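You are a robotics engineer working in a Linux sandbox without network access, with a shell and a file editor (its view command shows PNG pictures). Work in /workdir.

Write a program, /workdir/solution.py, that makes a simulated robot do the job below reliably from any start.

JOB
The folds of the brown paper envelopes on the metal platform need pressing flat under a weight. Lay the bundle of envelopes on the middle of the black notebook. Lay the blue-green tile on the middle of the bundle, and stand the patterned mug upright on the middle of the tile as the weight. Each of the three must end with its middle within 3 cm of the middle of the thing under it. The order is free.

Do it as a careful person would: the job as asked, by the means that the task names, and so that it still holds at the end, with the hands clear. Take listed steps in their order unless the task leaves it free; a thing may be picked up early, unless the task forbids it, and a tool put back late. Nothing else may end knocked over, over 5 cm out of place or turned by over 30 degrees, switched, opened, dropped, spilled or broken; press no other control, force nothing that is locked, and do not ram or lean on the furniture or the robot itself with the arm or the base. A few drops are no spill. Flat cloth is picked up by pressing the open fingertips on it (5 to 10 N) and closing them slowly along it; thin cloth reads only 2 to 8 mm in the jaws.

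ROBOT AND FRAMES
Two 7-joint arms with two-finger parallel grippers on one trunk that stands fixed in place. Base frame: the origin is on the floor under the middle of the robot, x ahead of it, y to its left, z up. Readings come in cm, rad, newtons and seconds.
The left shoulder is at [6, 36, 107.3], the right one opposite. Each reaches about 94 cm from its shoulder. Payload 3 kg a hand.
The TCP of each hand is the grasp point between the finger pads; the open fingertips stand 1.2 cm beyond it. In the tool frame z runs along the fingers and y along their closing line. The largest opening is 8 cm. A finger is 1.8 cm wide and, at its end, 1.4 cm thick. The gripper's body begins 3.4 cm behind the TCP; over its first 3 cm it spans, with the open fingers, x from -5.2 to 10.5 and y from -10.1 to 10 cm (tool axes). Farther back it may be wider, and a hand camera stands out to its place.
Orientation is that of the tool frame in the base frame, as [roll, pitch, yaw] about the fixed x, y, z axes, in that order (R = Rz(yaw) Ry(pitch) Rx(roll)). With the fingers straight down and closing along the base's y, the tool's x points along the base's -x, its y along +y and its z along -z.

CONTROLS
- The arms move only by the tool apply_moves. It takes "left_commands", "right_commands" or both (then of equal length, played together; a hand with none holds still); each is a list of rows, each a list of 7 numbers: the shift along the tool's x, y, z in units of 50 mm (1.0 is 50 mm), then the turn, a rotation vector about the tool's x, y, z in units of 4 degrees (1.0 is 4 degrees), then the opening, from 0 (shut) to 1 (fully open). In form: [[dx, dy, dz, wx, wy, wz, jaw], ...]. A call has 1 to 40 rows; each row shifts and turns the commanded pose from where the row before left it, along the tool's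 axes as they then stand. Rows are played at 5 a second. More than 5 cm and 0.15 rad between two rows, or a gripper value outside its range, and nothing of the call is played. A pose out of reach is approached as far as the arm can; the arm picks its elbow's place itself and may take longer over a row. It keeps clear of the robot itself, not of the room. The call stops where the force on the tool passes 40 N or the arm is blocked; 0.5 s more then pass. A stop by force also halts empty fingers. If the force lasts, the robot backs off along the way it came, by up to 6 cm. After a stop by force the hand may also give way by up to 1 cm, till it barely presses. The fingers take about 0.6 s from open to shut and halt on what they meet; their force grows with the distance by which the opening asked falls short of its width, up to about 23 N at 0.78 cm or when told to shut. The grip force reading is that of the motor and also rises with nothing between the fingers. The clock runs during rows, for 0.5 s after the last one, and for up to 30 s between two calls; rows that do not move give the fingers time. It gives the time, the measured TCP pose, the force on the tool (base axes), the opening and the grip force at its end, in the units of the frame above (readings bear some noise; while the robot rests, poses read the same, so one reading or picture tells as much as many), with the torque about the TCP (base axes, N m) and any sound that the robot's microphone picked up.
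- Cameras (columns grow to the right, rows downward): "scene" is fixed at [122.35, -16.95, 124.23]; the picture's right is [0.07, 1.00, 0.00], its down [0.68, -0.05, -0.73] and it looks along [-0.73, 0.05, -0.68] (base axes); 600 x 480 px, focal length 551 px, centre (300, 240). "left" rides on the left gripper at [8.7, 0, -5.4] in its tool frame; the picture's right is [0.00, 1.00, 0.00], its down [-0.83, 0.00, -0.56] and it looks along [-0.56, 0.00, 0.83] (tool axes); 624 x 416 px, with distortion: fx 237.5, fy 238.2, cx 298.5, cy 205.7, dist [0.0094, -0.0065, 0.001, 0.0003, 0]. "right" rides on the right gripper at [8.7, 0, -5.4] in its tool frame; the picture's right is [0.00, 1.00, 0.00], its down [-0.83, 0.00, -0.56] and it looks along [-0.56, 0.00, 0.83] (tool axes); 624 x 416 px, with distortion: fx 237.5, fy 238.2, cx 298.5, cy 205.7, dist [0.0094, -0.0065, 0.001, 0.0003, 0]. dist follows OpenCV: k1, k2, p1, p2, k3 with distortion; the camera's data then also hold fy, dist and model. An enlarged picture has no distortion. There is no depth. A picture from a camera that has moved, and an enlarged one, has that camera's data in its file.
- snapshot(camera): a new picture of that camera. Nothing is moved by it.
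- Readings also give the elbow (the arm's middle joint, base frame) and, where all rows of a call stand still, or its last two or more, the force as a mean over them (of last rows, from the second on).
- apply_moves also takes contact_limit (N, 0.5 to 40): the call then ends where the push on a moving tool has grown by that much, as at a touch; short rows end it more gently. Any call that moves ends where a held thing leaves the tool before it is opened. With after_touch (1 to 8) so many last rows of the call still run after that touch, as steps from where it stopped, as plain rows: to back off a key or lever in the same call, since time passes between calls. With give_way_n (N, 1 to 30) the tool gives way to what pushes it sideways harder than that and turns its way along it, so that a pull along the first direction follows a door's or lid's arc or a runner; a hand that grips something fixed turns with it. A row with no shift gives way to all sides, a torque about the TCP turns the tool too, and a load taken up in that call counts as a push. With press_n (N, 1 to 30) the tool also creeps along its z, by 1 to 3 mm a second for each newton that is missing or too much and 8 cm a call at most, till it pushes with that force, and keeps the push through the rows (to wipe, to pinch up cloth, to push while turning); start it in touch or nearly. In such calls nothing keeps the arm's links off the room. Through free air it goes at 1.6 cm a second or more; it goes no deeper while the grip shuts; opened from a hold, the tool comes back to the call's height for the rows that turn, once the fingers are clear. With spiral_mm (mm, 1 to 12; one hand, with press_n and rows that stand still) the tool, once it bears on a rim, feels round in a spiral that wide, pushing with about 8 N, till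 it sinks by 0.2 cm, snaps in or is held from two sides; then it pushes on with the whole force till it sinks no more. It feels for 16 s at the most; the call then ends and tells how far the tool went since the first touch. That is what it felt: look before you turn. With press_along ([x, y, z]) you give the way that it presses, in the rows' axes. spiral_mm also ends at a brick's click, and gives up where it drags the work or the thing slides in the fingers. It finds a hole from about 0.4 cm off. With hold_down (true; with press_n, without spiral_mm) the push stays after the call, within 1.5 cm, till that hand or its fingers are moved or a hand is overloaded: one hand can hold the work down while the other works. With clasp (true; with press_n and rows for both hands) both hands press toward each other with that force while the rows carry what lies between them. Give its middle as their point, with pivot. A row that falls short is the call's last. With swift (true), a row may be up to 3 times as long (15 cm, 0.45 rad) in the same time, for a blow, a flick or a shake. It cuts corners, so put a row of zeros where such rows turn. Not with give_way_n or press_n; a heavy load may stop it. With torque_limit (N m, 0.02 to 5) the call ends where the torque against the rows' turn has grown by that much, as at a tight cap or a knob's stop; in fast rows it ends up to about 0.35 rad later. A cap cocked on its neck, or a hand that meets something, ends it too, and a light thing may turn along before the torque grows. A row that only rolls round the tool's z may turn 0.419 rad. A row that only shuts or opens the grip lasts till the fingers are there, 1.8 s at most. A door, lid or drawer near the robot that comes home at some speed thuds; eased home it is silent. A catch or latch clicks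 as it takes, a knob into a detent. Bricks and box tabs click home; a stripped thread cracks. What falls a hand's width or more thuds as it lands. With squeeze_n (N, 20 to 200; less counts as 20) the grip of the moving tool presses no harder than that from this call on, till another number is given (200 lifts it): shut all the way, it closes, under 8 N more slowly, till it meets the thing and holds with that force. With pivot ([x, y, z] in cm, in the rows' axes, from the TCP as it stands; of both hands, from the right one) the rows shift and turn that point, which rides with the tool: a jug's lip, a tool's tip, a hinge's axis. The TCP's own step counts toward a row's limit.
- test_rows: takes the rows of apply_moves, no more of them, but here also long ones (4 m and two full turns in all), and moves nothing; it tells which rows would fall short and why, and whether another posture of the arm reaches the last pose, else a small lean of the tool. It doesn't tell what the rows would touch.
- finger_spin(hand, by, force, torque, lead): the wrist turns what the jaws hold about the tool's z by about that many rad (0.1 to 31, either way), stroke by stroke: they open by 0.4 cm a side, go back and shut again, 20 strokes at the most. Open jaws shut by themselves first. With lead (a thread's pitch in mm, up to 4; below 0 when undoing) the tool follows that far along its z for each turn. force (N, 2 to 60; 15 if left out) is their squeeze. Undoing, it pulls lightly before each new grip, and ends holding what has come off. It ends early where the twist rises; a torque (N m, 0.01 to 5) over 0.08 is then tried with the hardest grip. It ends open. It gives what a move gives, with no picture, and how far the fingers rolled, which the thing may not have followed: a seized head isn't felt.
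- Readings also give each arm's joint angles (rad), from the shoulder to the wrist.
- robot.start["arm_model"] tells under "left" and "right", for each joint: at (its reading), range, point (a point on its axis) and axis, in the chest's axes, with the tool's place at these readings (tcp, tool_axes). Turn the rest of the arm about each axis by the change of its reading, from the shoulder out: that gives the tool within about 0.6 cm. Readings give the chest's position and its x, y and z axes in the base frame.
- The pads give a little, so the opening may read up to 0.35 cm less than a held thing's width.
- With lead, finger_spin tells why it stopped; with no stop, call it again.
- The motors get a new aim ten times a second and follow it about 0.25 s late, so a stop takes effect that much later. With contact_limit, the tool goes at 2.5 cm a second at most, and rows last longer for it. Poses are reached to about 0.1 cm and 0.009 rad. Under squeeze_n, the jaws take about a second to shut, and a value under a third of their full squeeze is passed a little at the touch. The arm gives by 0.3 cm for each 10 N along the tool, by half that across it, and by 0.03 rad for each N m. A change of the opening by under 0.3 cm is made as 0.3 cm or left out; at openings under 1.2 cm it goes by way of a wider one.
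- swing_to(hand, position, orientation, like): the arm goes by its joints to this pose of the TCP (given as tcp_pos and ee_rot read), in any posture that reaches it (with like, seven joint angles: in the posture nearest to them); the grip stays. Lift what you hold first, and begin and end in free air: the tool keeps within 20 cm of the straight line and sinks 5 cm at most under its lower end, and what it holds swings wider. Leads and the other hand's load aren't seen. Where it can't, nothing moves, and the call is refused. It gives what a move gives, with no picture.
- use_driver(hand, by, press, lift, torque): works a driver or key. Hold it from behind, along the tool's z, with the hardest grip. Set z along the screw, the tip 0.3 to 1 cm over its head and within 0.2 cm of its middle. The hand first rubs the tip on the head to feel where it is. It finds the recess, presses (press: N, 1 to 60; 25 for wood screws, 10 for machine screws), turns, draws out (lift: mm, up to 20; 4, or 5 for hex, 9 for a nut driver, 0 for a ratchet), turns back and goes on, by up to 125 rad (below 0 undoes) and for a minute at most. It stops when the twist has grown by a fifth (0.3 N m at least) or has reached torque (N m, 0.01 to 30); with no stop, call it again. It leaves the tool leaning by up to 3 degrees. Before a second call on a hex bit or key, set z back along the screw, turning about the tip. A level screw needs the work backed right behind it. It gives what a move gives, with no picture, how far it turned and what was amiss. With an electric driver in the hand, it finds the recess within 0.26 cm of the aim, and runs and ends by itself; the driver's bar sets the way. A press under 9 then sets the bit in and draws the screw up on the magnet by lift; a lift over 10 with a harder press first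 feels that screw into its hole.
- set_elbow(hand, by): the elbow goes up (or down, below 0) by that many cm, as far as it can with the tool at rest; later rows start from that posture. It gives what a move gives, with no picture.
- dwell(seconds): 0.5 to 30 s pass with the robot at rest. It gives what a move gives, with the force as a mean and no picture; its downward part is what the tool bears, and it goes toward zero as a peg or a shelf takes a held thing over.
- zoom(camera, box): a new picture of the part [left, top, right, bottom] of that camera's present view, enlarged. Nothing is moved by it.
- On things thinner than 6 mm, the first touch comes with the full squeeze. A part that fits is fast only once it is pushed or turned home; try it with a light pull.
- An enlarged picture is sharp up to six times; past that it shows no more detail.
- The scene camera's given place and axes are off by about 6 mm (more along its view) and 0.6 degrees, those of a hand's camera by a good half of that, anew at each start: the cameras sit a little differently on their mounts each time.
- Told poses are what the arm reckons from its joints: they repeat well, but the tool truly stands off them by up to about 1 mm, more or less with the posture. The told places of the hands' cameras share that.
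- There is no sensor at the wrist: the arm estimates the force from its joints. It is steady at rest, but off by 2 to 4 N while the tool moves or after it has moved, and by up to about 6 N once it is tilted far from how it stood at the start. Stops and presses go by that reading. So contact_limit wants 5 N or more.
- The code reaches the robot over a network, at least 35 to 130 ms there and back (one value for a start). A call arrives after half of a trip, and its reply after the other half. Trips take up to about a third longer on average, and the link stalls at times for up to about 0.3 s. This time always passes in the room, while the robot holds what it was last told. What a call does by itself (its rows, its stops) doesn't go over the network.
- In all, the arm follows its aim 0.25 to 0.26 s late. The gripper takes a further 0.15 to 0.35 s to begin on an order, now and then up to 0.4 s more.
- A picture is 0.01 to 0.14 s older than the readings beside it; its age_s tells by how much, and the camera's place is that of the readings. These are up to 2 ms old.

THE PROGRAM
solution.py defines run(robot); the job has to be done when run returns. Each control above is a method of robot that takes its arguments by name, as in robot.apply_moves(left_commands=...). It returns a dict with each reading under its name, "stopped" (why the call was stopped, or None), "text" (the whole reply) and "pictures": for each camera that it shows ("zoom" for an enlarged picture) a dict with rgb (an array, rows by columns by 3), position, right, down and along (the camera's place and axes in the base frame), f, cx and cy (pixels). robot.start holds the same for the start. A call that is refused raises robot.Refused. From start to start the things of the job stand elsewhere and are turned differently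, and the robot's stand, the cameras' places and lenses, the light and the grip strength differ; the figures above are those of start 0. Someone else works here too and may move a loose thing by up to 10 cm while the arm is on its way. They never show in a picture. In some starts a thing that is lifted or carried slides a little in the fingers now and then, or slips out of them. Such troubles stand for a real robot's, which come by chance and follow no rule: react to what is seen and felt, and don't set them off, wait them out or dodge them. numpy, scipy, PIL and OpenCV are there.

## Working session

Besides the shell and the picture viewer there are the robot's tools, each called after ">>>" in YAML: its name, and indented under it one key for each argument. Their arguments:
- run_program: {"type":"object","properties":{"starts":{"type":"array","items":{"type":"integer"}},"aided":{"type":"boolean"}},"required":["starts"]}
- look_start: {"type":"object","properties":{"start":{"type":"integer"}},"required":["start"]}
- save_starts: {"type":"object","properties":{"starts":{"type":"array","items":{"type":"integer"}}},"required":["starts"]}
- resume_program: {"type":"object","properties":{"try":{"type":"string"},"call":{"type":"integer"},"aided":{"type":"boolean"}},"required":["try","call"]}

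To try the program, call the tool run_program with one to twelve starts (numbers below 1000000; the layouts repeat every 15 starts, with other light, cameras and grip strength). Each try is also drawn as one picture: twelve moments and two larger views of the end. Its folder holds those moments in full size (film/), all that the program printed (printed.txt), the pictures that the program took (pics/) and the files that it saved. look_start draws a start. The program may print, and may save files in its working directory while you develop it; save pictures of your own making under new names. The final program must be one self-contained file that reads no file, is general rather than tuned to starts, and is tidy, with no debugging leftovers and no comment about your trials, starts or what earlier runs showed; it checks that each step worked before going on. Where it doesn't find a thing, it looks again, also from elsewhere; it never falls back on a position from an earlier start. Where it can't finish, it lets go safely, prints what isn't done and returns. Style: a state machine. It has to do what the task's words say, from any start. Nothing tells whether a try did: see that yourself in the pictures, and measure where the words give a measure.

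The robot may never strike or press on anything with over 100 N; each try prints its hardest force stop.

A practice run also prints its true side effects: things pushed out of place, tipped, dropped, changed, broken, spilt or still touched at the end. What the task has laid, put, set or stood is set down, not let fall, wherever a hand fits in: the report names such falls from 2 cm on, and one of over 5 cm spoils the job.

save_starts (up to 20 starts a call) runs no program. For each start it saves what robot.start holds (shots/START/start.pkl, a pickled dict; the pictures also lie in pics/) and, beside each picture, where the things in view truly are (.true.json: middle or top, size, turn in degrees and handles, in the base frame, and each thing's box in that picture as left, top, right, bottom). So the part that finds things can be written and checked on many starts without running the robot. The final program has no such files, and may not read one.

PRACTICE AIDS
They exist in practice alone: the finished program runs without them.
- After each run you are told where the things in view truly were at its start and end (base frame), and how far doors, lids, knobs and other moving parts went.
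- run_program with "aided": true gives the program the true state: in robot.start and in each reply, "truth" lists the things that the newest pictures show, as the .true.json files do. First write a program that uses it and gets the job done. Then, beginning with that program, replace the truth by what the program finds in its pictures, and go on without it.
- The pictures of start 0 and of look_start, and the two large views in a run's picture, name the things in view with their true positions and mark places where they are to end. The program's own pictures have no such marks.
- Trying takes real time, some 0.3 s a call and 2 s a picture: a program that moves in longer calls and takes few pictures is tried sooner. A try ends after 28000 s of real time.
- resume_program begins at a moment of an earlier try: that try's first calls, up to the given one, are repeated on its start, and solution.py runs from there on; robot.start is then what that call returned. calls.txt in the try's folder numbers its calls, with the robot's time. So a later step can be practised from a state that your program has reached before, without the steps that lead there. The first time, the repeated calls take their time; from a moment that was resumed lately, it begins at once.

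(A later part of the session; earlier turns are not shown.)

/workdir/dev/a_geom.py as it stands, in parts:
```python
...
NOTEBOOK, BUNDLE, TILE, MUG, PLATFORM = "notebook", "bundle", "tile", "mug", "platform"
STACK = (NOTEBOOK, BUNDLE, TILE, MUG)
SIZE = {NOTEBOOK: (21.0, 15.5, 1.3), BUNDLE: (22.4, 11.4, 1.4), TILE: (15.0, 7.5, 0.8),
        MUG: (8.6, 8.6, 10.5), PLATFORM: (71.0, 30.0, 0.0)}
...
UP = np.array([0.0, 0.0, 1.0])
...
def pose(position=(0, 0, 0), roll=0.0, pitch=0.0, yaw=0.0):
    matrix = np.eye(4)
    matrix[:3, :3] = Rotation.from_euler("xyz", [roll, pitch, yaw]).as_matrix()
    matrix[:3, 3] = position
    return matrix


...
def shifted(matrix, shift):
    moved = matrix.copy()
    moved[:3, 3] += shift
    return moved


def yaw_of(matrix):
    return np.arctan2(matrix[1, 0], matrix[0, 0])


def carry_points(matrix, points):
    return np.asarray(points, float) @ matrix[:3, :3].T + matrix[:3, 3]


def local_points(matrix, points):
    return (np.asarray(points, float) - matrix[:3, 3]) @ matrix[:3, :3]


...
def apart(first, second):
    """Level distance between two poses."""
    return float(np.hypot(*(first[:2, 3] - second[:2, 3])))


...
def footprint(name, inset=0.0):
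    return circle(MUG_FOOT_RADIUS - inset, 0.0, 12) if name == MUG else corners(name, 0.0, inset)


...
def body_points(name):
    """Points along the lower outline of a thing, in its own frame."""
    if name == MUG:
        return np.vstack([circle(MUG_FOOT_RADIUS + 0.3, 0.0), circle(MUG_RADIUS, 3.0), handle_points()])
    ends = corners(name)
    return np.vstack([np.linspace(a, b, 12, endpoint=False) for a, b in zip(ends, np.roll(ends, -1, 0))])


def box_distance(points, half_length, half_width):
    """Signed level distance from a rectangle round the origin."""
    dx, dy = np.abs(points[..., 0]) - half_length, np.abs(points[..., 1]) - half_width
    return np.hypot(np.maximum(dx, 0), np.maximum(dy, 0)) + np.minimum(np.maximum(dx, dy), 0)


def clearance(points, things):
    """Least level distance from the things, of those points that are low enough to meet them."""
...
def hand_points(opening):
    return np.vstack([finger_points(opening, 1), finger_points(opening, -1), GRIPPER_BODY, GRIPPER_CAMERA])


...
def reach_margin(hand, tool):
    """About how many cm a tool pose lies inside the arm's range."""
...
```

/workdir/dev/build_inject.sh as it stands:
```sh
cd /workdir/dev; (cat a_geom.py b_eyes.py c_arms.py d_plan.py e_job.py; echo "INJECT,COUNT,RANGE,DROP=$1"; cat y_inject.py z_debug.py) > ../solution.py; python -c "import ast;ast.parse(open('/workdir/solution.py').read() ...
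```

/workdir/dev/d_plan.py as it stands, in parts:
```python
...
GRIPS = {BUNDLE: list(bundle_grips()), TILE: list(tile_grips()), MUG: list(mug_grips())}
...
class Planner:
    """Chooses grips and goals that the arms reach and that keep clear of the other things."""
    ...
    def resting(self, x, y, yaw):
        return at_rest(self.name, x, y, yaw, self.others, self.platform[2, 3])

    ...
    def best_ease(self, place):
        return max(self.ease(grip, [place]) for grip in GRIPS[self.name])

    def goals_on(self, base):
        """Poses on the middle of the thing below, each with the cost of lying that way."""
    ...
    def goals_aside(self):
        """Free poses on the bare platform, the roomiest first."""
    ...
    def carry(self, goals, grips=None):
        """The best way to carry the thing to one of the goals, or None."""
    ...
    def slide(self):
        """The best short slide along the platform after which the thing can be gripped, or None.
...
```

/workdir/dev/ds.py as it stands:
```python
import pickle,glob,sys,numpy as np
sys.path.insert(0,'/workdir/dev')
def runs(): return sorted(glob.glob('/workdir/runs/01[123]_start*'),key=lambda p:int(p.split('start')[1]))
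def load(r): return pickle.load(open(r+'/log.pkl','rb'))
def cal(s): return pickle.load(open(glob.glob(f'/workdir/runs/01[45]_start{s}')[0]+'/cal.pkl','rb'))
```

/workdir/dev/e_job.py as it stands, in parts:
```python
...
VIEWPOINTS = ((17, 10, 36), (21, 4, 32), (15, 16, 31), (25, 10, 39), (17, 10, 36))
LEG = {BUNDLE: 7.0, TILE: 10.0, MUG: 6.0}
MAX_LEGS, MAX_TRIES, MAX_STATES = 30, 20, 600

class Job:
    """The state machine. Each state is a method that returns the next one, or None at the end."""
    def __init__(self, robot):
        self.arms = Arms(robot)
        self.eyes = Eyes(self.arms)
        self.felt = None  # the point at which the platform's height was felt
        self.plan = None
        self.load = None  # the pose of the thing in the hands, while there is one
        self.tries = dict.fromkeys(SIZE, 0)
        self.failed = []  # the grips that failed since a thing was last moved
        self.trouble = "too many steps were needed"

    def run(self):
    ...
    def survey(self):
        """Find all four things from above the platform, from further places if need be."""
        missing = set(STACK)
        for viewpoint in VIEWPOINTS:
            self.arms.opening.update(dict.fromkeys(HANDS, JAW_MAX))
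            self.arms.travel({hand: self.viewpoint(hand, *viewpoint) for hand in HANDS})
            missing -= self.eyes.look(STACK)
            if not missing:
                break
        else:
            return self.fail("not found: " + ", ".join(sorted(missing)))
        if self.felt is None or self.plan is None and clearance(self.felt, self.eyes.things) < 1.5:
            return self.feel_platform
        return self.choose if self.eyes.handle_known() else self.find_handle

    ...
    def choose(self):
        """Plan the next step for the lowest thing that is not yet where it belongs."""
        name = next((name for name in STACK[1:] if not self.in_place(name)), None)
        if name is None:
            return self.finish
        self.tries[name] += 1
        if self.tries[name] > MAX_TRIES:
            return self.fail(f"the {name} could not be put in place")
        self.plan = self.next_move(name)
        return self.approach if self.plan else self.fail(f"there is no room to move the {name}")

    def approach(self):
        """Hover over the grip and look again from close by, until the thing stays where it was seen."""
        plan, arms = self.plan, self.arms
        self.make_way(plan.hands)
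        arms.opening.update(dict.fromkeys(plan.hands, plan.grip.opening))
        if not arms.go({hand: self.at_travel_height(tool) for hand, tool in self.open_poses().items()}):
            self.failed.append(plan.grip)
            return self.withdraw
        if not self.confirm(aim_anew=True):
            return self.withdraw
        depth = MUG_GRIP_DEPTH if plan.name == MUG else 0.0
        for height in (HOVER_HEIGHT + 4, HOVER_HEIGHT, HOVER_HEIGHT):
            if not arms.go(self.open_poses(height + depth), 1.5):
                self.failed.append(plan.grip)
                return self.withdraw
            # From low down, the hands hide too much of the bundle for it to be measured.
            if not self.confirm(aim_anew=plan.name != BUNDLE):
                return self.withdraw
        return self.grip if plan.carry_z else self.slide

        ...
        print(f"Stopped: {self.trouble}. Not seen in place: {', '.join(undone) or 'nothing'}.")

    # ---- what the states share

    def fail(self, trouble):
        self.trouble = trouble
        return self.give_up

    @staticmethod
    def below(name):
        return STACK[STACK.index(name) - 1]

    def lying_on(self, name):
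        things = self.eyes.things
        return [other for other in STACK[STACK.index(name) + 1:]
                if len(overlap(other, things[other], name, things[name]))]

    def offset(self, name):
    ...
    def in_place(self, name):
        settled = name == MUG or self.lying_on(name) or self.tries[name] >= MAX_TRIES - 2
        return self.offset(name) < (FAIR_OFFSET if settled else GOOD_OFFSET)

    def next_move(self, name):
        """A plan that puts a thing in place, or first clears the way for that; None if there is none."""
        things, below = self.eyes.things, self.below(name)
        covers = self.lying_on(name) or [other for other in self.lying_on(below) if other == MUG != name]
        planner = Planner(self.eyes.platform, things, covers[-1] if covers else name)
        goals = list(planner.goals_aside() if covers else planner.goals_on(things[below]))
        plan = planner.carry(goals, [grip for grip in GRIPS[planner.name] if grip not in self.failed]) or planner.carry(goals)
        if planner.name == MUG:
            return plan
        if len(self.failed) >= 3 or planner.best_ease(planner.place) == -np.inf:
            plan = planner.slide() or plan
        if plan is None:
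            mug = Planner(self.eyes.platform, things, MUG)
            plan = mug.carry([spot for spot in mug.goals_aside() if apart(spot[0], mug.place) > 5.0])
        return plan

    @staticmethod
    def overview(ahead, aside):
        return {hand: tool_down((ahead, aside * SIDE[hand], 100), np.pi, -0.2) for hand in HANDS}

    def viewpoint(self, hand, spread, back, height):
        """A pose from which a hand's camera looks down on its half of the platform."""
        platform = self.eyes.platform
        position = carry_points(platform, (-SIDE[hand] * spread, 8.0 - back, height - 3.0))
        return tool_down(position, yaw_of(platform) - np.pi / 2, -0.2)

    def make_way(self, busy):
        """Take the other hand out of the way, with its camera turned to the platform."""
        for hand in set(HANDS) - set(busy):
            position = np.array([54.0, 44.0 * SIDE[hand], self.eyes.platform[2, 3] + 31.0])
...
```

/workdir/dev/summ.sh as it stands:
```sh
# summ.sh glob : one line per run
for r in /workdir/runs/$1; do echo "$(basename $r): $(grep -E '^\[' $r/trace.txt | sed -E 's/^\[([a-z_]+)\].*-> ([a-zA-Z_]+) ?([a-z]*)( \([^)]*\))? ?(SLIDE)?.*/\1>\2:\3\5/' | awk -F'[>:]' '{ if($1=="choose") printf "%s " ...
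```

```bash
cd /workdir/dev; python - <<'E'
def sub(f,a,b,n=1):
    s=open(f).read(); assert s.count(a)==n,(f,a,s.count(a)); open(f,'w').write(s.replace(a,b))
s=open('e_job.py').read()
i=s.index('    def next_move(self, name):'); j=s.index('    @staticmethod\n    def overview')
s=s[:i]+'''    def next_move(self, name):
        """A plan that puts a thing in place, or first clears the way for that; None if there is none."""
        things, below = self.eyes.things, self.below(name)
        covers = self.lying_on(name) or [other for other in self.lying_on(below) if other == MUG != name]
        name, base = (covers[-1], None) if covers else (name, below)
        plan = self.plan_among(things, name, base)
        if plan:
            return plan
        for hindrance in reversed(STACK[STACK.index(name) + 1:]):
            planner = Planner(self.eyes.platform, things, hindrance)
            if self.lying_on(hindrance) or not self.plan_among(planner.others, name, base):
                continue
            for spot in planner.goals_aside():
                plan = planner.carry([spot])
                if plan and self.plan_among({**things, hindrance: plan.goal}, name, base):
                    return plan
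        return None

    def plan_among(self, things, name, base):
        """A carry onto `base`, or aside if that is None; a slide instead if the thing cannot be gripped."""
        planner = Planner(self.eyes.platform, things, name)
        goals = list(planner.goals_on(things[base]) if base else planner.goals_aside())
        untried = [grip for grip in GRIPS[name] if grip not in self.failed]
        plan = planner.carry(goals, untried) or planner.carry(goals)
        if name != MUG and (len(self.failed) >= 3 or planner.best_ease(planner.place) == -np.inf):
            return planner.slide() or plan
        return plan

'''+s[j:]
open('e_job.py','w').write(s)
sub('e_job.py','''            # From low down, the hands hide too much of the bundle for it to be measured.
''','''            # The bundle is measured best from high up; lower down it is only checked.
''')
sub('e_job.py','''        for viewpoint in VIEWPOINTS:
''','''        for viewpoint in VIEWPOINTS[self.dead_ends:]:
''')
sub('e_job.py','''        return self.approach if self.plan else self.fail(f"there is no room to move the {name}")
''','''        self.dead_ends = 0 if self.plan else self.dead_ends + 1
        if self.dead_ends > MAX_DEAD_ENDS:
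            return self.fail(f"there is no room to move the {name}")
        return self.approach if self.plan else self.survey
''')
sub('e_job.py','MAX_LEGS, MAX_TRIES, MAX_STATES = 30, 20, 600','MAX_LEGS, MAX_DEAD_ENDS, MAX_TRIES, MAX_STATES = 30, 2, 20, 600')
sub('e_job.py','''        self.trouble = "too many steps were needed"
''','''        self.dead_ends = 0  # how many surveys in a row have led to no plan
        self.trouble = "too many steps were needed"
''')
E
cat evlib.py
cat > mc.py <<'E'
# Monte Carlo of the planner with ideal execution and things moved by someone
import sys,pickle,time,collections
exec(''.join(open('/workdir/dev/'+f).read() for f in ('a_geom.py','b_eyes.py','c_arms.py','d_plan.py','e_job.py')))
from multiprocessing import Pool
LAY=pickle.load(open('/workdir/tmp/lay.pkl','rb'))
class E: pass
def disturb(rng,pl,th,names):
    for _ in range(200):
        n=names[rng.integers(len(names))]; a=rng.uniform(0,2*np.pi); d=rng.uniform(4,10)
        T=shifted(th[n],[d*np.cos(a),d*np.sin(a),0])@pose(yaw=rng.normal(0,0.25))
        others={k:v for k,v in th.items() if k!=n}
        pts=carry_points(T,body_points(n))
        loc=local_points(pl,carry_points(T,footprint(n)))
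        if box_distance(loc,35.5,15).max()>1.0: continue
        flat=pts*[1,1,0]+pl[2,3]*UP
        if clearance(flat if n!=MUG else pts,others)<0.3 or clearance(T[None,:3,3],others)<0.3: continue
        if any(clearance(carry_points(v,body_points(k))*[1,1,0]+pl[2,3]*UP,{n:T})<0.3 for k,v in others.items() if k!=MUG): continue
        th[n]=T; return n
def one(seed):
    rng=np.random.default_rng(seed); pl,th0=LAY[seed%15]; th=dict(th0)
    job=Job.__new__(Job); job.eyes=E(); job.eyes.platform=pl; job.eyes.things=th; job.failed=[]; job.tries=dict.fromkeys(SIZE,0)
    log=[]; t0=time.time(); when=rng.integers(3)
    for k in range(10):
        if k==when or (k==0 and seed%3==0):
            free=[n for n in STACK if not job.lying_on(n) and (n==NOTEBOOK or th[n][2,3]<pl[2,3]+0.3)]
            if free: log.append('~'+str(disturb(rng,pl,th,free)))
        name=next((n for n in STACK[1:] if not job.in_place(n)),None)
        if name is None: return seed,'ok',log,time.time()-t0,None
        p=job.next_move(name)
        if p is None: return seed,'NONE '+name,log,time.time()-t0,(pl,th)
        log.append(p.name+('' if p.carry_z else '-slide')+('' if apart(p.goal,th[job.below(p.name)])<2 or not p.carry_z else '-aside'))
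        th[p.name]=Planner(pl,th,p.name).resting(*p.goal[:2,3],yaw_of(p.goal))
    return seed,'LOOP',log,time.time()-t0,(pl,th)
if __name__=='__main__':
    a,b=map(int,sys.argv[1:3])
    with Pool(2) as p: out=p.map(one,range(a,b),1)
    print(collections.Counter((o[1],' '.join(x for x in o[2] if x[0]!='~')) for o in out).most_common())
    for o in out:
        if o[1]!='ok': print(o[:4])
    print('max time',max(o[3] for o in out))
    pickle.dump([o for o in out if o[4]],open('/workdir/tmp/mcfail.pkl','wb'))
E
export OMP_NUM_THREADS=1 OPENBLAS_NUM_THREADS=1; time timeout 560 python mc.py 0 150
```

```text
import sys,time; sys.path.insert(0,'/workdir/dev')
exec(open('/workdir/dev/a_geom.py').read()+open('/workdir/dev/b_eyes.py').read()+open('/workdir/dev/c_arms.py').read())
import ds, pickle
cv2.setNumThreads(1)
np.set_printoptions(precision=2,suppress=True,linewidth=200)
class Fake(Arms):
    def __init__(s): pass
    def set(s,e): s.readings=e['readings']; s.pics=e['pics']
    def picture(s,c): return s.pics[c]
def eyes_for(s):
    arms=Fake(); eyes=Eyes(arms); C=ds.cal(s); arms.set(C[2])
    for c in HANDS:
        eyes.mount[c]=mount_offset(arms.tool(c),[C[i]['pics'][c] for i in (1,2)],[C[i]['readings'][c+'_gripper_width'] for i in (1,2)])
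    return arms,eyes
[(('ok', 'bundle tile mug'), 121), (('ok', 'bundle-slide bundle tile mug'), 25), (('ok', 'bundle-slide bundle-slide bundle tile mug'), 3), (('NONE bundle', ''), 1)]
(126, 'NONE bundle', ['~tile'], 0.7842917442321777)
max time 1.5304436683654785
real	1m9.207s
user	2m14.764s
sys	0m0.547s
```

```bash
cd /workdir/dev; cat > mc2.py <<'E'
exec(open('/workdir/dev/mc.py').read().split("if __name__")[0])
def desc(T): return '(%.1f %.1f %.1f y%.0f)'%(*T[:3,3],np.degrees(yaw_of(T)))
for seed in range(0,150):
    rng=np.random.default_rng(seed); pl,th0=LAY[seed%15]; th=dict(th0)
    when=rng.integers(3)
    if not(when==0 or seed%3==0): continue
    n=disturb(rng,pl,th,list(STACK))
    P=Planner(pl,th,BUNDLE)
    if P.best_ease(P.place)==-np.inf:
        print(seed,n,desc(th0[n]),'->',desc(th[n]),'bundle',desc(th[BUNDLE]))
        for g in GRIPS[BUNDLE]:
            if g.cost>0.4: continue
            T={h:P.place@t for h,t in g.around.items()}
            print('     dy %.0f'%(T['left'][1,3]-T['right'][1,3]),[(round(reach_margin(h,t),1),{k:round(clearance(carry_points(t,hand_points(3.0)),{k:v}),1) for k,v in P.others.items() if clearance(carry_points(t,hand_points(3.0)),{k:v})<0.3}) for h,t in T.items()]) if T['left'][1,3]>T['right'][1,3] else 0
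E
python mc2.py | sed 's/np.float64//g' | head -90; python - <<'E'
import pickle,numpy as np
for pl,th in pickle.load(open('/workdir/tmp/lay.pkl','rb')): print({k:(T[:2,3].round(0).tolist(),round(np.degrees(np.arctan2(T[1,0],T[0,0])))) for k,T in [('pl',pl),*th.items()]})
E
```

```text
0 mug (41.4 20.3 56.8 y127) -> (32.1 17.7 56.8 y118) bundle (64.3 -8.5 56.8 y45)
     dy 25 [((5.3), {'notebook': 0.1}), ((16.8), {})]
     dy 8 [((-8.4), {}), ((12.7), {})]
15 tile (78.7 -24.9 56.8 y45) -> (69.2 -22.3 56.8 y36) bundle (64.3 -8.5 56.8 y45)
     dy 25 [((5.3), {'notebook': 0.1}), ((16.8), {'tile': -0.0})]
     dy 8 [((-8.4), {}), ((12.7), {})]
30 mug (41.4 20.3 56.8 y127) -> (35.3 24.8 56.8 y127) bundle (64.3 -8.5 56.8 y45)
     dy 25 [((5.3), {'notebook': 0.1}), ((16.8), {})]
     dy 8 [((-8.4), {}), ((12.7), {})]
36 tile (75.7 -24.2 56.8 y45) -> (70.4 -20.3 56.8 y37) bundle (63.0 -9.4 56.8 y45)
     dy 25 [((6.0), {}), ((18.1), {'tile': 0.2})]
     dy 8 [((-7.7), {}), ((12.7), {'notebook': 0.2})]
45 tile (78.7 -24.9 56.8 y45) -> (70.3 -26.4 56.8 y57) bundle (64.3 -8.5 56.8 y45)
     dy 25 [((5.3), {'notebook': 0.1}), ((16.8), {})]
     dy 8 [((-8.4), {}), ((12.7), {})]
60 mug (41.4 20.3 56.8 y127) -> (32.1 17.3 56.8 y152) bundle (64.3 -8.5 56.8 y45)
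     dy 25 [((5.3), {'notebook': 0.1}), ((16.8), {})]
     dy 8 [((-8.4), {}), ((12.7), {})]
69 tile (70.4 -23.1 56.8 y45) -> (61.3 -24.6 56.8 y31) bundle (60.5 -8.2 56.8 y45)
     dy 25 [((8.5), {}), ((19.9), {'tile': -0.2})]
     dy 8 [((-5.1), {}), ((12.3), {})]
74 bundle (62.2 -5.4 56.8 y45) -> (63.2 -9.4 56.8 y50) bundle (63.2 -9.4 56.8 y50)
     dy 26 [((7.0), {}), ((16.9), {'tile': -0.4})]
     dy 10 [((-6.9), {}), ((13.9), {})]
87 bundle (61.5 -12.8 56.8 y45) -> (60.8 -18.6 56.8 y33) bundle (60.8 -18.6 56.8 y33)
     dy 23 [((0.7), {}), ((20.8), {})]
     dy 2 [((-12.8), {}), ((11.7), {})]
101 bundle (58.5 4.2 56.8 y45) -> (54.4 5.0 56.8 y39) bundle (54.4 5.0 56.8 y39)
     dy 24 [((16.4), {'notebook': -1.4}), ((21.2), {})]
     dy 5 [((4.5), {}), ((8.1), {})]
102 bundle (61.5 -12.8 56.8 y45) -> (62.8 -19.9 56.8 y40) bundle (62.8 -19.9 56.8 y40)
     dy 24 [((0.1), {}), ((19.1), {})]
     dy 5 [((-14.0), {'tile': -0.4}), ((13.6), {})]
105 mug (41.4 20.3 56.8 y127) -> (43.1 25.6 56.8 y114) bundle (64.3 -8.5 56.8 y45)
     dy 25 [((5.3), {'notebook': 0.1}), ((16.8), {})]
     dy 8 [((-8.4), {}), ((12.7), {})]
107 bundle (61.1 -15.5 56.8 y45) -> (65.6 -14.3 56.8 y21) bundle (65.6 -14.3 56.8 y21)
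     dy 20 [((-3.9), {}), ((20.8), {})]
     dy 3 [((8.4), {}), ((-2.3), {})]
111 notebook (49.8 2.7 56.8 y132) -> (53.2 8.9 56.8 y123) bundle (63.0 -9.4 56.8 y45)
     dy 25 [((6.0), {'notebook': -0.7}), ((18.1), {})]
     dy 8 [((-7.7), {}), ((12.7), {})]
112 tile (66.9 -20.3 56.8 y45) -> (60.8 -23.5 56.8 y47) bundle (57.7 -9.3 56.8 y45)
     dy 25 [((10.2), {}), ((20.3), {'tile': -0.3})]
     dy 8 [((-3.4), {}), ((12.2), {})]
120 mug (41.4 20.3 56.8 y127) -> (38.4 24.6 56.8 y118) bundle (64.3 -8.5 56.8 y45)
     dy 25 [((5.3), {'notebook': 0.1}), ((16.8), {})]
     dy 8 [((-8.4), {}), ((12.7), {})]
121 tile (74.0 -24.7 56.8 y45) -> (71.3 -16.2 56.8 y30) bundle (56.9 -7.6 56.8 y45)
     dy 25 [((11.6), {'notebook': -0.7}), ((20.7), {})]
     dy 8 [((-1.9), {}), ((11.8), {})]
126 tile (75.7 -24.2 56.8 y45) -> (66.9 -20.8 56.8 y50) bundle (63.0 -9.4 56.8 y45)
     dy 25 [((6.0), {}), ((18.1), {'tile': -1.4})]
     dy 8 [((-7.7), {}), ((12.7), {'notebook': 0.2})]
135 tile (78.7 -24.9 56.8 y45) -> (70.8 -20.6 56.8 y33) bundle (64.3 -8.5 56.8 y45)
     dy 25 [((5.3), {'notebook': 0.1}), ((16.8), {'tile': -0.7})]
     dy 8 [((-8.4), {}), ((12.7), {})]
144 tile (70.4 -23.1 56.8 y45) -> (61.8 -22.9 56.8 y57) bundle (60.5 -8.2 56.8 y45)
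     dy 25 [((8.5), {}), ((19.9), {'tile': -1.3})]
     dy 8 [((-5.1), {}), ((12.3), {})]
{'pl': ([55.0, -1.0], -60), 'notebook': ([54.0, 8.0], 135), 'bundle': ([64.0, -8.0], 45), 'tile': ([79.0, -25.0], 45), 'mug': ([41.0, 20.0], 127)}
{'pl': ([55.0, -1.0], -60), 'notebook': ([47.0, 8.0], 135), 'bundle': ([57.0, -8.0], 45), 'tile': ([74.0, -25.0], 45), 'mug': ([37.0, 22.0], 127)}
{'pl': ([55.0, -1.0], -60), 'notebook': ([50.0, 5.0], 135), 'bundle': ([61.0, -16.0], 45), 'tile': ([71.0, -27.0], 45), 'mug': ([41.0, 18.0], 127)}
{'pl': ([55.0, -1.0], -60), 'notebook': ([49.0, 10.0], 147), 'bundle': ([63.0, -5.0], 45), 'tile': ([75.0, -22.0], 45), 'mug': ([32.0, 22.0], 127)}
{'pl': ([55.0, -1.0], -60), 'notebook': ([44.0, 4.0], -44), 'bundle': ([60.0, -8.0], 45), 'tile': ([69.0, -26.0], 45), 'mug': ([33.0, 18.0], 127)}
{'pl': ([55.0, -1.0], -60), 'notebook': ([47.0, 8.0], 135), 'bundle': ([62.0, -12.0], 45), 'tile': ([72.0, -21.0], 45), 'mug': ([36.0, 21.0], 127)}
{'pl': ([55.0, -1.0], -60), 'notebook': ([50.0, 3.0], 132), 'bundle': ([63.0, -9.0], 45), 'tile': ([76.0, -24.0], 45), 'mug': ([36.0, 16.0], 127)}
{'pl': ([55.0, -1.0], -60), 'notebook': ([47.0, 8.0], 135), 'bundle': ([58.0, -9.0], 45), 'tile': ([67.0, -20.0], 45), 'mug': ([29.0, 17.0], 127)}
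{'pl': ([55.0, -1.0], -60), 'notebook': ([43.0, 2.0], -52), 'bundle': ([61.0, -7.0], 45), 'tile': ([73.0, -24.0], 45), 'mug': ([39.0, 24.0], 127)}
{'pl': ([55.0, -1.0], -60), 'notebook': ([45.0, 4.0], -105), 'bundle': ([60.0, -8.0], 45), 'tile': ([70.0, -23.0], 45), 'mug': ([30.0, 17.0], 127)}
{'pl': ([55.0, -1.0], -60), 'notebook': ([49.0, 13.0], 63), 'bundle': ([63.0, -7.0], 45), 'tile': ([71.0, -28.0], 45), 'mug': ([34.0, 22.0], 127)}
{'pl': ([55.0, -1.0], -60), 'notebook': ([48.0, 19.0], 42), 'bundle': ([58.0, 4.0], 45), 'tile': ([71.0, -14.0], 45), 'mug': ([30.0, 22.0], 127)}
{'pl': ([55.0, -1.0], -60), 'notebook': ([50.0, 5.0], 135), 'bundle': ([62.0, -13.0], 45), 'tile': ([74.0, -27.0], 45), 'mug': ([38.0, 16.0], 127)}
{'pl': ([55.0, -1.0], -60), 'notebook': ([45.0, 17.0], 30), 'bundle': ([58.0, -11.0], 45), 'tile': ([67.0, -24.0], 45), 'mug': ([27.0, 22.0], 127)}
{'pl': ([55.0, -1.0], -60), 'notebook': ([44.0, 5.0], -126), 'bundle': ([62.0, -5.0], 45), 'tile': ([67.0, -24.0], 45), 'mug': ([32.0, 14.0], 127)}
```

```bash
cd /workdir/dev; cat moves.py; python moves.py 2>&1 | tail -50
```

```text
import ds,numpy as np
np.set_printoptions(precision=1,suppress=True)
for s,r in [(r.split("/")[-1],r) for r in sorted(ds.glob.glob("/workdir/runs/0*")) if ds.glob.glob(r+"/log.pkl") and int(r.split("/")[-1][:3])<16]:
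    L=ds.load(r); last={}
    for i,e in enumerate(L):
        for k,t in e['truth'].items():
            c=np.array(t['centre'][:2])
            if k in last and k!='hop-up platform':
                d=np.hypot(*(c-last[k][0]))
                if d>1 and (e['state']=='approach' or k=='notebook' or (e['state']=='carry' and not k.split()[0] in {1:'bundle',2:'glazed',3:'patterned'}[len(e['names'])])):
                    print(s,i,L[i-1]['state'],'->',e['state'],e['close'],k,last[k][0],c,'d %.1f'%d,'yaw',last[k][1],t['yaw'],'t',L[i-1]['readings']['t'],e['readings']['t'],[np.array(e['readings'][h+'_tcp_pos']) for h in('left','right')])
            last[k]=(c,t['yaw'])
012_start0 4 approach -> approach ('right',) bundle of envelopes [64.3 -8.5] [ 63.9 -16.6] d 8.1 yaw 45.0 45.0 t 14.2 15.9 [array([48. , 46. , 88.7]), array([64.3, -8.5, 63. ])]
012_start3 4 approach -> approach ('left', 'right') bundle of envelopes [62.6 -5.4] [ 60.9 -13.1] d 7.9 yaw 45.0 45.0 t 10.6 11.9 [array([66.5,  7.1, 61.8]), array([ 58.8, -18. ,  61.7])]
012_start4 11 approach -> approach ('right',) glazed tile [ 69.3 -25.5] [ 65.1 -18.5] d 8.2 yaw 45.0 44.0 t 55.5 57.1 [array([48.1, 46. , 88.8]), array([ 69.3, -25.5,  61.6])]
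012_start6 4 approach -> approach ('left', 'right') bundle of envelopes [63.  -9.4] [ 62.8 -16.1] d 6.7 yaw 45.0 45.0 t 11.8 13.7 [array([66.9,  3.1, 61.7]), array([ 59.1, -21.9,  61.7])]
013_start10 4 approach -> approach ('left', 'right') bundle of envelopes [63.  -6.9] [ 59.2 -13.1] d 7.3 yaw 45.0 46.0 t 10.6 12.0 [array([66.9,  5.5, 61.7]), array([ 59.1, -19.4,  61.7])]
013_start9 4 approach -> approach ('left', 'right') bundle of envelopes [60.5 -8.2] [ 57.7 -14.9] d 7.3 yaw 45.0 45.0 t 10.6 12.0 [array([64.4,  4.3, 61.7]), array([ 56.6, -20.7,  61.7])]
```

```bash
cd /workdir/dev; python - <<'E'
def sub(f,a,b,n=1):
    s=open(f).read(); assert s.count(a)==n,(f,a,s.count(a)); open(f,'w').write(s.replace(a,b))
sub('e_job.py','''                    return plan
        return None

    def plan_among''','''                    return plan
            if hindrance != MUG:
                return planner.slide()
        return None

    def plan_among''')
E
sh summ.sh '022*'; export OMP_NUM_THREADS=1 OPENBLAS_NUM_THREADS=1; time timeout 560 python mc.py 126 900
```

```text
022_start29: H <bundle> <tile> A! <tile> <mug> finish  z=56.85
022_start30: H <bundle> <tile> <tile> <mug> finish  z=56.83
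022_start35: H <bundle> <tile> <mug> finish  z=56.84
022_start36: H <bundle> <tile> <mug> finish  z=58.10
022_start37: H <bundle> A! <bundle> <tile> <mug> finish  z=56.81
022_start38: <bundle> H <tile> <tile> <mug> finish  z=56.82
022_start39: H <bundle> <tile> A! <tile> <mug> finish  z=56.80
022_start40: H <bundle> <tile> <mug> finish  z=56.81
022_start41: H <bundle> <tile> <mug> finish  z=56.82
022_start42: H <bundle> <tile> <mug> finish  z=56.76
022_start43: H <bundle> <tile> <mug> H finish  z=56.84
022_start44: H <bundle> <tile> <mug> finish  z=56.84
[(('ok', 'bundle tile mug'), 650), (('ok', 'bundle-slide bundle tile mug'), 118), (('ok', 'bundle-slide bundle-slide bundle tile mug'), 5), (('ok', 'tile-slide bundle tile mug'), 1)]
max time 3.0810179710388184
real	5m35.952s
user	11m3.941s
sys	0m1.693s
```

```bash
cd /workdir/dev; sh build_inject.sh "BUNDLE,2,(4,14),False"
```

```text
(no output)
```

>>> run_program:
  starts: [0,1,2,3,4,5,6,7,9,11]
  aided: true

```text
start 0: the program ran to its end; ended at 314 s after 240 calls; force stops 0; side effects: none; picture: runs/025_start0/film.png
truly, at the start (base frame, cm): bundle of envelopes middle [64.3, -8.5, 57.5], turned 45.0 degrees; notebook middle [53.7, 8.4, 57.5], turned 45.0 degrees; glazed tile middle [78.7, -24.9, 57.2], turned 45.0 degrees; patterned mug middle [40.2, 21.9, 62.1], turned 127.0 degrees
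truly, at the end (base frame, cm): bundle of envelopes middle [53.6, 7.6, 58.8], turned 32.0 degrees; notebook middle [53.3, 7.4, 57.5], turned 44.0 degrees; glazed tile middle [53.9, 7.6, 59.9], turned 32.0 degrees; patterned mug middle [53.4, 8.6, 65.6], turned 123.0 degrees
Done; offsets in cm: bundle 0.4, tile 0.5, mug 1.4

start 1: the program ran to its end; ended at 286 s after 228 calls; force stops 0; side effects: none; picture: runs/025_start1/film.png
truly, at the start (base frame, cm): bundle of envelopes middle [56.9, -7.6, 57.5], turned 45.0 degrees; notebook middle [46.6, 8.5, 57.5], turned 45.0 degrees; glazed tile middle [74.0, -24.7, 57.2], turned 45.0 degrees; patterned mug middle [35.9, 24.0, 62.1], turned 127.0 degrees
truly, at the end (base frame, cm): bundle of envelopes middle [46.7, 8.7, 58.8], turned 24.0 degrees; notebook middle [46.6, 8.5, 57.5], turned 45.0 degrees; glazed tile middle [46.8, 8.8, 59.9], turned 34.0 degrees; patterned mug middle [46.0, 9.7, 65.6], turned 128.0 degrees
Done; offsets in cm: bundle 0.2, tile 0.2, mug 1.3

start 2: the program ran to its end; ended at 267 s after 206 calls; force stops 0; side effects: none; picture: runs/025_start2/film.png
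truly, at the start (base frame, cm): bundle of envelopes middle [61.1, -15.5, 57.5], turned 45.0 degrees; notebook middle [50.1, 4.9, 57.5], turned 45.0 degrees; glazed tile middle [70.8, -27.2, 57.2], turned 45.0 degrees; patterned mug middle [39.8, 19.8, 62.1], turned 127.0 degrees
truly, at the end (base frame, cm): bundle of envelopes middle [50.2, 4.3, 58.8], turned 23.0 degrees; notebook middle [49.7, 4.3, 57.5], turned 44.0 degrees; glazed tile middle [50.2, 4.2, 59.9], turned 34.0 degrees; patterned mug middle [49.3, 5.0, 65.6], turned 123.0 degrees
Done; offsets in cm: bundle 0.3, tile 0.2, mug 1.4

start 3: the program ran to its end; ended at 303 s after 244 calls; force stops 0; side effects: none; picture: runs/025_start3/film.png
truly, at the start (base frame, cm): bundle of envelopes middle [62.6, -5.4, 57.5], turned 45.0 degrees; notebook middle [49.4, 9.9, 57.5], turned 57.0 degrees; glazed tile middle [75.2, -21.9, 57.2], turned 45.0 degrees; patterned mug middle [31.1, 23.7, 62.1], turned 127.0 degrees
truly, at the end (base frame, cm): bundle of envelopes middle [48.4, 16.6, 58.8], turned 47.0 degrees; notebook middle [48.3, 16.7, 57.5], turned 57.0 degrees; glazed tile middle [48.4, 16.7, 59.9], turned 26.0 degrees; patterned mug middle [47.7, 17.2, 65.6], turned 127.0 degrees
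Done; offsets in cm: bundle 0.3, tile 0.2, mug 1.1

start 4: the program ran to its end; ended at 389 s after 295 calls; force stops 0; side effects: none; picture: runs/025_start4/film.png
truly, at the start (base frame, cm): bundle of envelopes middle [60.2, -8.2, 57.5], turned 45.0 degrees; notebook middle [43.9, 4.2, 57.5], turned -134.0 degrees; glazed tile middle [69.3, -25.5, 57.2], turned 45.0 degrees; patterned mug middle [31.8, 19.2, 62.1], turned 127.0 degrees
truly, at the end (base frame, cm): bundle of envelopes middle [43.7, 3.6, 58.8], turned 23.0 degrees; notebook middle [43.9, 4.3, 57.5], turned -134.0 degrees; glazed tile middle [43.9, 3.4, 59.9], turned 21.0 degrees; patterned mug middle [43.1, 4.2, 65.6], turned 127.0 degrees
Done; offsets in cm: bundle 0.3, tile 0.5, mug 1.4

start 5: the program ran to its end; ended at 306 s after 238 calls; force stops 0; side effects: none; picture: runs/025_start5/film.png
truly, at the start (base frame, cm): bundle of envelopes middle [62.4, -12.3, 57.5], turned 45.0 degrees; notebook middle [46.6, 8.5, 57.5], turned 45.0 degrees; glazed tile middle [71.8, -21.0, 57.2], turned 45.0 degrees; patterned mug middle [34.5, 22.4, 62.1], turned 127.0 degrees
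truly, at the end (base frame, cm): bundle of envelopes middle [46.7, 8.4, 58.8], turned 24.0 degrees; notebook middle [46.6, 8.5, 57.5], turned 45.0 degrees; glazed tile middle [46.9, 8.3, 59.9], turned 44.0 degrees; patterned mug middle [46.4, 9.0, 65.6], turned 126.0 degrees
Done; offsets in cm: bundle 0.0, tile 0.3, mug 1.2

start 6: the program ran to its end; ended at 346 s after 262 calls; force stops 0; side effects: none; picture: runs/025_start6/film.png
truly, at the start (base frame, cm): bundle of envelopes middle [63.0, -9.4, 57.5], turned 45.0 degrees; notebook middle [49.8, 2.7, 57.5], turned 42.0 degrees; glazed tile middle [75.7, -24.2, 57.2], turned 45.0 degrees; patterned mug middle [34.8, 17.9, 62.1], turned 127.0 degrees
truly, at the end (base frame, cm): bundle of envelopes middle [49.7, 2.7, 58.8], turned 42.0 degrees; notebook middle [49.8, 2.7, 57.5], turned 42.0 degrees; glazed tile middle [49.9, 2.7, 59.9], turned 42.0 degrees; patterned mug middle [48.7, 3.5, 65.6], turned 132.0 degrees
Done; offsets in cm: bundle 0.4, tile 0.2, mug 1.5

start 7: the program ran to its end; ended at 319 s after 244 calls; force stops 0; side effects: none; picture: runs/025_start7/film.png
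truly, at the start (base frame, cm): bundle of envelopes middle [57.7, -9.3, 57.5], turned 45.0 degrees; notebook middle [46.6, 8.5, 57.5], turned 45.0 degrees; glazed tile middle [66.9, -20.3, 57.2], turned 45.0 degrees; patterned mug middle [27.5, 19.0, 62.1], turned 127.0 degrees; hop-up platform middle [51.6, -1.4, 28.4], turned -59.0 degrees
truly, at the end (base frame, cm): bundle of envelopes middle [48.2, 16.9, 58.8], turned 42.0 degrees; notebook middle [47.9, 16.8, 57.5], turned 44.0 degrees; glazed tile middle [48.5, 17.1, 59.9], turned 43.0 degrees; patterned mug middle [48.0, 18.0, 65.6], turned 123.0 degrees
Done; offsets in cm: bundle 0.2, tile 0.5, mug 1.0

start 9: the program ran to its end; ended at 265 s after 211 calls; force stops 0; side effects: none; picture: runs/025_start9/film.png
truly, at the start (base frame, cm): bundle of envelopes middle [60.5, -8.2, 57.5], turned 45.0 degrees; notebook middle [44.9, 4.4, 57.5], turned 165.0 degrees; glazed tile middle [70.4, -23.1, 57.2], turned 45.0 degrees; patterned mug middle [29.2, 18.2, 62.1], turned 127.0 degrees
truly, at the end (base frame, cm): bundle of envelopes middle [44.5, 4.3, 58.8], turned 43.0 degrees; notebook middle [44.9, 4.1, 57.5], turned 164.0 degrees; glazed tile middle [44.5, 4.3, 59.9], turned 43.0 degrees; patterned mug middle [43.5, 5.1, 65.6], turned 136.0 degrees
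Done; offsets in cm: bundle 0.3, tile 0.2, mug 1.4

start 11: the program ran to its end; ended at 275 s after 206 calls; force stops 0; side effects: none; picture: runs/025_start11/film.png
truly, at the start (base frame, cm): bundle of envelopes middle [58.5, 4.2, 57.5], turned 45.0 degrees; notebook middle [48.5, 19.3, 57.5], turned -48.0 degrees; glazed tile middle [70.6, -14.0, 57.2], turned 45.0 degrees; patterned mug middle [28.6, 23.8, 62.1], turned 127.0 degrees
truly, at the end (base frame, cm): bundle of envelopes middle [48.9, 18.6, 58.8], turned 42.0 degrees; notebook middle [48.5, 18.8, 57.5], turned -48.0 degrees; glazed tile middle [49.1, 18.7, 59.9], turned 42.0 degrees; patterned mug middle [48.7, 19.5, 65.6], turned 123.0 degrees
Done; offsets in cm: bundle 0.5, tile 0.3, mug 1.2
```

```bash
cd /workdir/dev; sh summ.sh '025*'; grep -c OFF ../runs/025*/trace.txt; sed -n 1,400p ../runs/025_start4/trace.txt | cut -c1-220 | grep -vE '^      [lr] ' | head -120
```

```text
025_start0: H <bundleSLIDE> <bundle> <bundle> <bundle> <tile> <mug> finish  z=56.80
025_start1: H <bundleSLIDE> A! <bundle> <bundle> <bundle> <tile> <mug> finish  z=56.82
025_start11: H <bundle> <bundle> <bundle> <tile> <mug> finish  z=56.80
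025_start2: H <bundle> <bundle> <bundle> <tile> <mug> finish  z=56.87
025_start3: H <bundle> <bundle> <bundle> <bundle> <tile> <mug> finish  z=56.82
025_start4: H <bundle> <bundle> <bundle> <tile> <tile> <tile> <tile> <mug> finish  z=56.80
025_start5: H <bundle> <bundle> <bundleSLIDE> <bundle> <tile> <mug> finish  z=56.82
025_start6: H <bundle> <bundle> <bundleSLIDE> <bundle> <bundle> <tile> <mug> finish  z=56.80
025_start7: H <bundle> <bundle> <bundle> <tile> <tile> <mug> finish  z=56.81
025_start9: H <bundle> <bundle> <bundle> <tile> <mug> finish  z=56.77
../runs/025_start0/trace.txt:0
../runs/025_start1/trace.txt:4
../runs/025_start11/trace.txt:0
../runs/025_start2/trace.txt:2
../runs/025_start3/trace.txt:0
../runs/025_start4/trace.txt:10
../runs/025_start5/trace.txt:0
../runs/025_start6/trace.txt:0
../runs/025_start7/trace.txt:0
../runs/025_start9/trace.txt:2
[calibrate] t=9 cpu=0.1 -> find_platform{'left': array([-0.24,  0.2 ,  0.7 ]), 'right': array([ 0.08, -0.04,  0.06])}
[find_platform] t=10 cpu=0.7 -> survey (51.0 0.0 57.0 y-60 t0) z=57.00
    look0 n(43.7 3.8 57.0 y-44 t0) b(60.0 -8.3 57.0 y44 t0) t(69.2 -25.5 57.0 y45 t0) m(33.1 17.8 57.0 y-115 t0){OFF 0.5 -3.1 0.1 y118 t0} rim 0.87@29 0.35@39 handle 0.7/0.6
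[survey] t=13 cpu=0.5 -> feel_platform
    look1 m={OFF 0.5 -3.1 0.1 y118 t0} rim 0.91@47 0.34@53
[feel_platform] t=29 cpu=0.2 -> withdraw (51.0 0.0 56.8 y-60 t0) z=56.80
[withdraw] t=34 cpu=0.0 -> survey
    look2 n(43.7 3.8 56.8 y-44 t0) b(60.1 -8.4 56.8 y45 t0) t(69.3 -25.5 56.8 y45 t0) m(33.1 17.8 56.8 y125 t0) rim 0.87@29 0.38@37 handle 0.9/0.8
[survey] t=38 cpu=0.5 -> find_handle
    look3 m= rim 0.82@27 0.70@79 handle 3.3/0.9
[find_handle] t=54 cpu=0.2 -> choose
INJECT 10.699484491120213 (50.9 -4.2 58.1 y26 t0)
[choose] t=54 cpu=0.1 -> approach bundle ('left', 'right') carry goal(50.9 -4.2 58.1 y26 t0) score 7.4 (64.1 3.1 58.2 y90 t8) (56.1 -19.9 58.2 y-90 t8)
    look4 b(60.3 -8.2 56.8 y46 t0) m? rim 0.32@17 0.40@39
    look5 b= m? rim 0.09@5 0.18@10
    look6 b= m? rim 0.00@52 0.00@70
    look7 b= m? rim 0.00@52 0.00@70
[approach] t=64 cpu=1.2 -> grip
[grip] t=74 cpu=0.0 -> carry
    look8 n= m? rim 0.00@52 0.00@69
    look9 n= m? rim 0.00@50 0.00@62
[carry] t=80 cpu=0.6 -> set_down
[set_down] t=83 cpu=0.0 -> release
[release] t=84 cpu=0.0 -> withdraw
[withdraw] t=89 cpu=0.0 -> survey
    look10 n(43.5 3.6 56.8 y-46 t0) b(50.7 -4.1 58.1 y25 t8) t(69.3 -25.5 56.8 y45 t0) m= rim 0.87@29 0.35@39 handle 3.5/1.0
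[survey] t=94 cpu=0.5 -> choose
INJECT 11.837310324653268 (47.8 -7.4 58.1 y24 t0)
[choose] t=94 cpu=0.1 -> approach bundle ('left', 'right') carry goal(47.8 -7.4 58.1 y24 t0) score 7.6 (58.4 5.2 59.7 y71 t9) (43.2 -13.8 59.3 y-111 t14)
    look11 b(51.3 -3.9 58.1 y27 t0){OFF 0.5 0.1 0.0 y1 t-8} m= rim 0.56@16 0.49@43
    look12 b={OFF 0.5 0.1 0.0 y1 t-8} m? rim 0.27@7 0.05@6
    look13 b={OFF 0.5 0.1 0.0 y1 t-8} m? rim 0.00@49 0.00@55
    look14 b={OFF 0.5 0.1 0.0 y1 t-8} m? rim 0.00@49 0.00@55
[approach] t=105 cpu=1.3 -> grip
[grip] t=115 cpu=0.0 -> carry
    look15 n={OFF -0.4 -0.7 -0.1 y-2 t0} m? rim 0.00@49 0.00@55
[carry] t=118 cpu=0.3 -> set_down
[set_down] t=122 cpu=0.0 -> release
[release] t=123 cpu=0.0 -> withdraw
[withdraw] t=127 cpu=0.0 -> survey
    look16 n(43.6 3.6 56.8 y-46 t0){OFF -0.3 -0.7 -0.1 y-2 t0} b(47.8 -7.3 58.1 y23 t0){OFF -0.0 0.0 0.0 y0 t-8} t(69.3 -25.6 56.8 y45 t0) m= rim 0.86@29 0.36@39 handle 3.2/0.9
[survey] t=132 cpu=0.5 -> choose
[choose] t=132 cpu=0.1 -> approach bundle ('left', 'right') carry goal(43.6 3.6 58.1 y24 t0) score 7.6 (55.7 2.0 59.5 y68 t8) (39.9 -16.5 59.5 y-112 t8)
    look17 b(47.8 -7.0 58.1 y24 t8) m? rim 0.53@14 0.38@15
    look18 b= m? rim 0.31@7 0.00@16
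    look19 b= m? rim 0.00@49 0.00@57
    look20 b= m? rim 0.00@49 0.00@56
[approach] t=144 cpu=1.3 -> grip
[grip] t=154 cpu=0.0 -> carry
    look21 n={OFF -0.3 -0.7 -0.1 y-2 t0} m? rim 0.00@48 0.00@55
    look22 n={OFF -0.3 -0.7 -0.1 y-2 t0} m? rim 0.00@44 0.00@49
[carry] t=160 cpu=0.6 -> set_down
[set_down] t=163 cpu=0.0 -> release
[release] t=164 cpu=0.0 -> withdraw
[withdraw] t=169 cpu=0.0 -> survey
    look23 n(43.8 4.0 56.8 y-44 t0) b(43.8 3.3 58.1 y21 t0) t(69.3 -25.6 56.8 y45 t0) m= rim 0.87@29 0.34@39 handle 3.3/0.9
[survey] t=174 cpu=0.5 -> choose
[choose] t=174 cpu=0.5 -> approach tile ('right',) carry goal(43.8 3.3 59.5 y21 t0) score 7.6 (69.3 -25.6 58.1 y-135 t0)
    look24 t(69.4 -25.6 56.8 y45 t0) m= rim 0.89@47 0.32@20
    look25 t(69.4 -25.6 56.8 y45 t0) m= rim 0.89@47 0.15@10
    look26 t(69.3 -25.6 56.8 y45 t0) m= rim 0.90@47 0.00@75
    look27 t(69.3 -25.6 56.8 y45 t0) m= rim 0.90@47 0.00@75
[approach] t=188 cpu=1.0 -> grip
[grip] t=196 cpu=0.0 -> carry
    look28 b= m= rim 0.90@47 0.00@75
[carry] t=201 cpu=0.2 -> set_down
[set_down] t=201 cpu=0.0 -> release
[release] t=203 cpu=0.0 -> withdraw
[withdraw] t=207 cpu=0.0 -> survey
    look29 n(43.7 3.9 56.8 y-43 t0) b(43.8 3.3 58.1 y21 t0) t(66.3 -22.4 56.8 y42 t0) m= rim 0.87@29 0.33@39 handle 3.4/0.9
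[survey] t=212 cpu=0.6 -> choose
[choose] t=212 cpu=0.6 -> approach tile ('right',) carry goal(43.8 3.3 59.5 y21 t0) score 7.7 (66.3 -22.4 58.1 y-138 t0)
    look30 t(66.4 -22.4 56.8 y43 t0) m= rim 0.89@47 0.32@21
    look31 t(66.4 -22.4 56.8 y43 t0) m= rim 0.88@47 0.17@7
    look32 t(66.4 -22.4 56.8 y43 t0) m= rim 0.88@47 0.00@70
    look33 t(66.4 -22.4 56.8 y43 t0) m= rim 0.88@47 0.00@70
[approach] t=225 cpu=1.1 -> grip
[grip] t=233 cpu=0.0 -> carry
[carry] t=236 cpu=0.0 -> set_down
[set_down] t=236 cpu=0.0 -> release
[release] t=238 cpu=0.0 -> withdraw
[withdraw] t=242 cpu=0.0 -> survey
    look34 n(43.7 3.9 56.8 y-43 t0) b(43.9 3.3 58.1 y22 t0) t(66.3 -22.4 56.8 y43 t0) m= rim 0.88@29 0.36@46 handle 3.5/1.1
[survey] t=247 cpu=0.5 -> choose
[choose] t=247 cpu=0.5 -> approach tile ('right',) carry goal(43.9 3.3 59.5 y22 t0) score 7.4 (66.1 -22.5 58.3 y-137 t10)
    look35 t(66.5 -22.4 56.8 y43 t0) m= rim 0.89@47 0.37@33
    look36 t(66.4 -22.5 56.8 y43 t0) m= rim 0.89@47 0.14@7
    look37 t(66.4 -22.4 56.8 y43 t0) m= rim 0.89@47 0.00@70
    look38 t(66.4 -22.4 56.8 y43 t0) m= rim 0.89@47 0.00@70
[approach] t=260 cpu=1.0 -> grip
[grip] t=269 cpu=0.0 -> carry
[carry] t=271 cpu=0.0 -> set_down
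[set_down] t=271 cpu=0.0 -> release
[release] t=273 cpu=0.0 -> withdraw
[withdraw] t=277 cpu=0.0 -> survey
    look39 n(43.8 4.0 56.8 y-44 t0) b(43.8 3.3 58.1 y22 t0) t(66.2 -22.6 56.8 y43 t0) m= rim 0.87@29 0.35@39 handle 3.4/0.9
[survey] t=282 cpu=0.5 -> choose
[choose] t=282 cpu=0.5 -> approach tile ('right',) carry goal(43.8 3.3 59.5 y22 t0) score 7.0 (65.9 -22.8 58.4 y-137 t20)
    look40 t(66.4 -22.6 56.8 y43 t0) m= rim 0.89@47 0.36@25
    look41 t(66.4 -22.5 56.8 y43 t0) m= rim 0.89@47 0.08@4
    look42 t(66.4 -22.6 56.8 y43 t0) m= rim 0.89@47 0.00@71
    look43 t(66.4 -22.5 56.8 y43 t0) m= rim 0.89@47 0.00@71
[approach] t=296 cpu=1.0 -> grip
[grip] t=304 cpu=0.0 -> carry
    look44 b= m= rim 0.88@47 0.00@71
    look45 b= m= rim 0.88@47 0.00@61
    look46 b= m= rim 0.88@47 0.00@52
    look47 b= m= rim 0.88@47 0.00@42
[carry] t=318 cpu=0.9 -> set_down
[set_down] t=321 cpu=0.0 -> release
[release] t=324 cpu=0.0 -> withdraw
[withdraw] t=328 cpu=0.0 -> survey
      SHORT 27.115329784712856 {'left': ('(40.8 13.7 89.8 y-150 t11)', '(49.0 32.4 88.5 y134 t5)', [0.066, -0.003, 0.016, 2.667, 0.126, 0.419, -0.841]), 'right': ('(57.8 -15.7 89.8 y-150 t11)', '(48.0 -3.8 80.7 y-156 t10
    look48 n(43.7 3.9 56.8 y-43 t0) b(43.7 3.4 58.1 y22 t0) t(43.9 3.3 59.5 y20 t0) m= rim 0.88@29 0.46@32 handle 3.5/0.9
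[survey] t=338 cpu=0.5 -> choose
[choose] t=338 cpu=0.2 -> approach mug ('left',) carry goal(44.4 2.7 60.3 y130 t0) score 7.6 (35.2 14.8 65.0 y35 t7)
    look49 m(33.2 17.7 56.8 y125 t0) rim 0.80@16 0.69@79 handle 4.9/1.2
    look50 m= rim 0.78@15 0.68@79 handle 5.1/0.9
    look51 m(33.3 17.9 56.8 y125 t0) rim 0.65@12 0.38@39 handle 4.9/1.9
    look52 m= rim 0.65@12 0.40@39 handle 5.1/1.4
```

```bash
cd /workdir/dev; grep -E 'SHORT|NOTE' ../runs/025*/trace.txt | cut -c1-520 | grep -vE "NOTE \['(The hands|clasp|It pressed)" | head -30; grep -c SHORT ../runs/02[12]*/trace.txt | tr '\n' ' '
```

```text
../runs/025_start4/trace.txt:      l [49.01, 32.43, 88.49] F[0.4, 2.0, -1.7] w7.99 | r [48.04, -3.76, 80.67] F[1.0, 2.0, 1.8] w7.99 sq -0.4 span 37.04  NOTE ['right hand out of reach, approached as far as the arm can: row 8 (row 8: joint 5, 6 at its end (1 is at the shoulder); short by 0.8 cm and 0.035 rad)']
../runs/025_start4/trace.txt:      SHORT 27.115329784712856 {'left': ('(40.8 13.7 89.8 y-150 t11)', '(49.0 32.4 88.5 y134 t5)', [0.066, -0.003, 0.016, 2.667, 0.126, 0.419, -0.841]), 'right': ('(57.8 -15.7 89.8 y-150 t11)', '(48.0 -3.8 80.7 y-156 t10)', [0.571, 0.714, 0.171, 1.723, 2.848, -0.571, -2.639])}
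../runs/021_start17/trace.txt:0 ../runs/021_start24/trace.txt:0 ../runs/021_start25/trace.txt:0 ../runs/021_start26/trace.txt:0 ../runs/021_start27/trace.txt:0 ../runs/021_start28/trace.txt:0 ../runs/021_start29/trace.txt:0 ../runs/021_start30/trace.txt:0 ../runs/021_start31/trace.txt:0 ../runs/021_start32/trace.txt:0 ../runs/021_start33/trace.txt:0 ../runs/021_start34/trace.txt:0 ../runs/022_start29/trace.txt:0 ../runs/022_start30/trace.txt:0 ../runs/022_start35/trace.txt:0 ../runs/022_start36/trace.txt:0 ../runs/022_start37/trace.txt:0 ../runs/022_start38/trace.txt:0 ../runs/022_start39/trace.txt:0 ../runs/022_start40/trace.txt:0 ../runs/022_start41/trace.txt:0 ../runs/022_start42/trace.txt:0 ../runs/022_start43/trace.txt:0 ../runs/022_start44/trace.txt:0 
```

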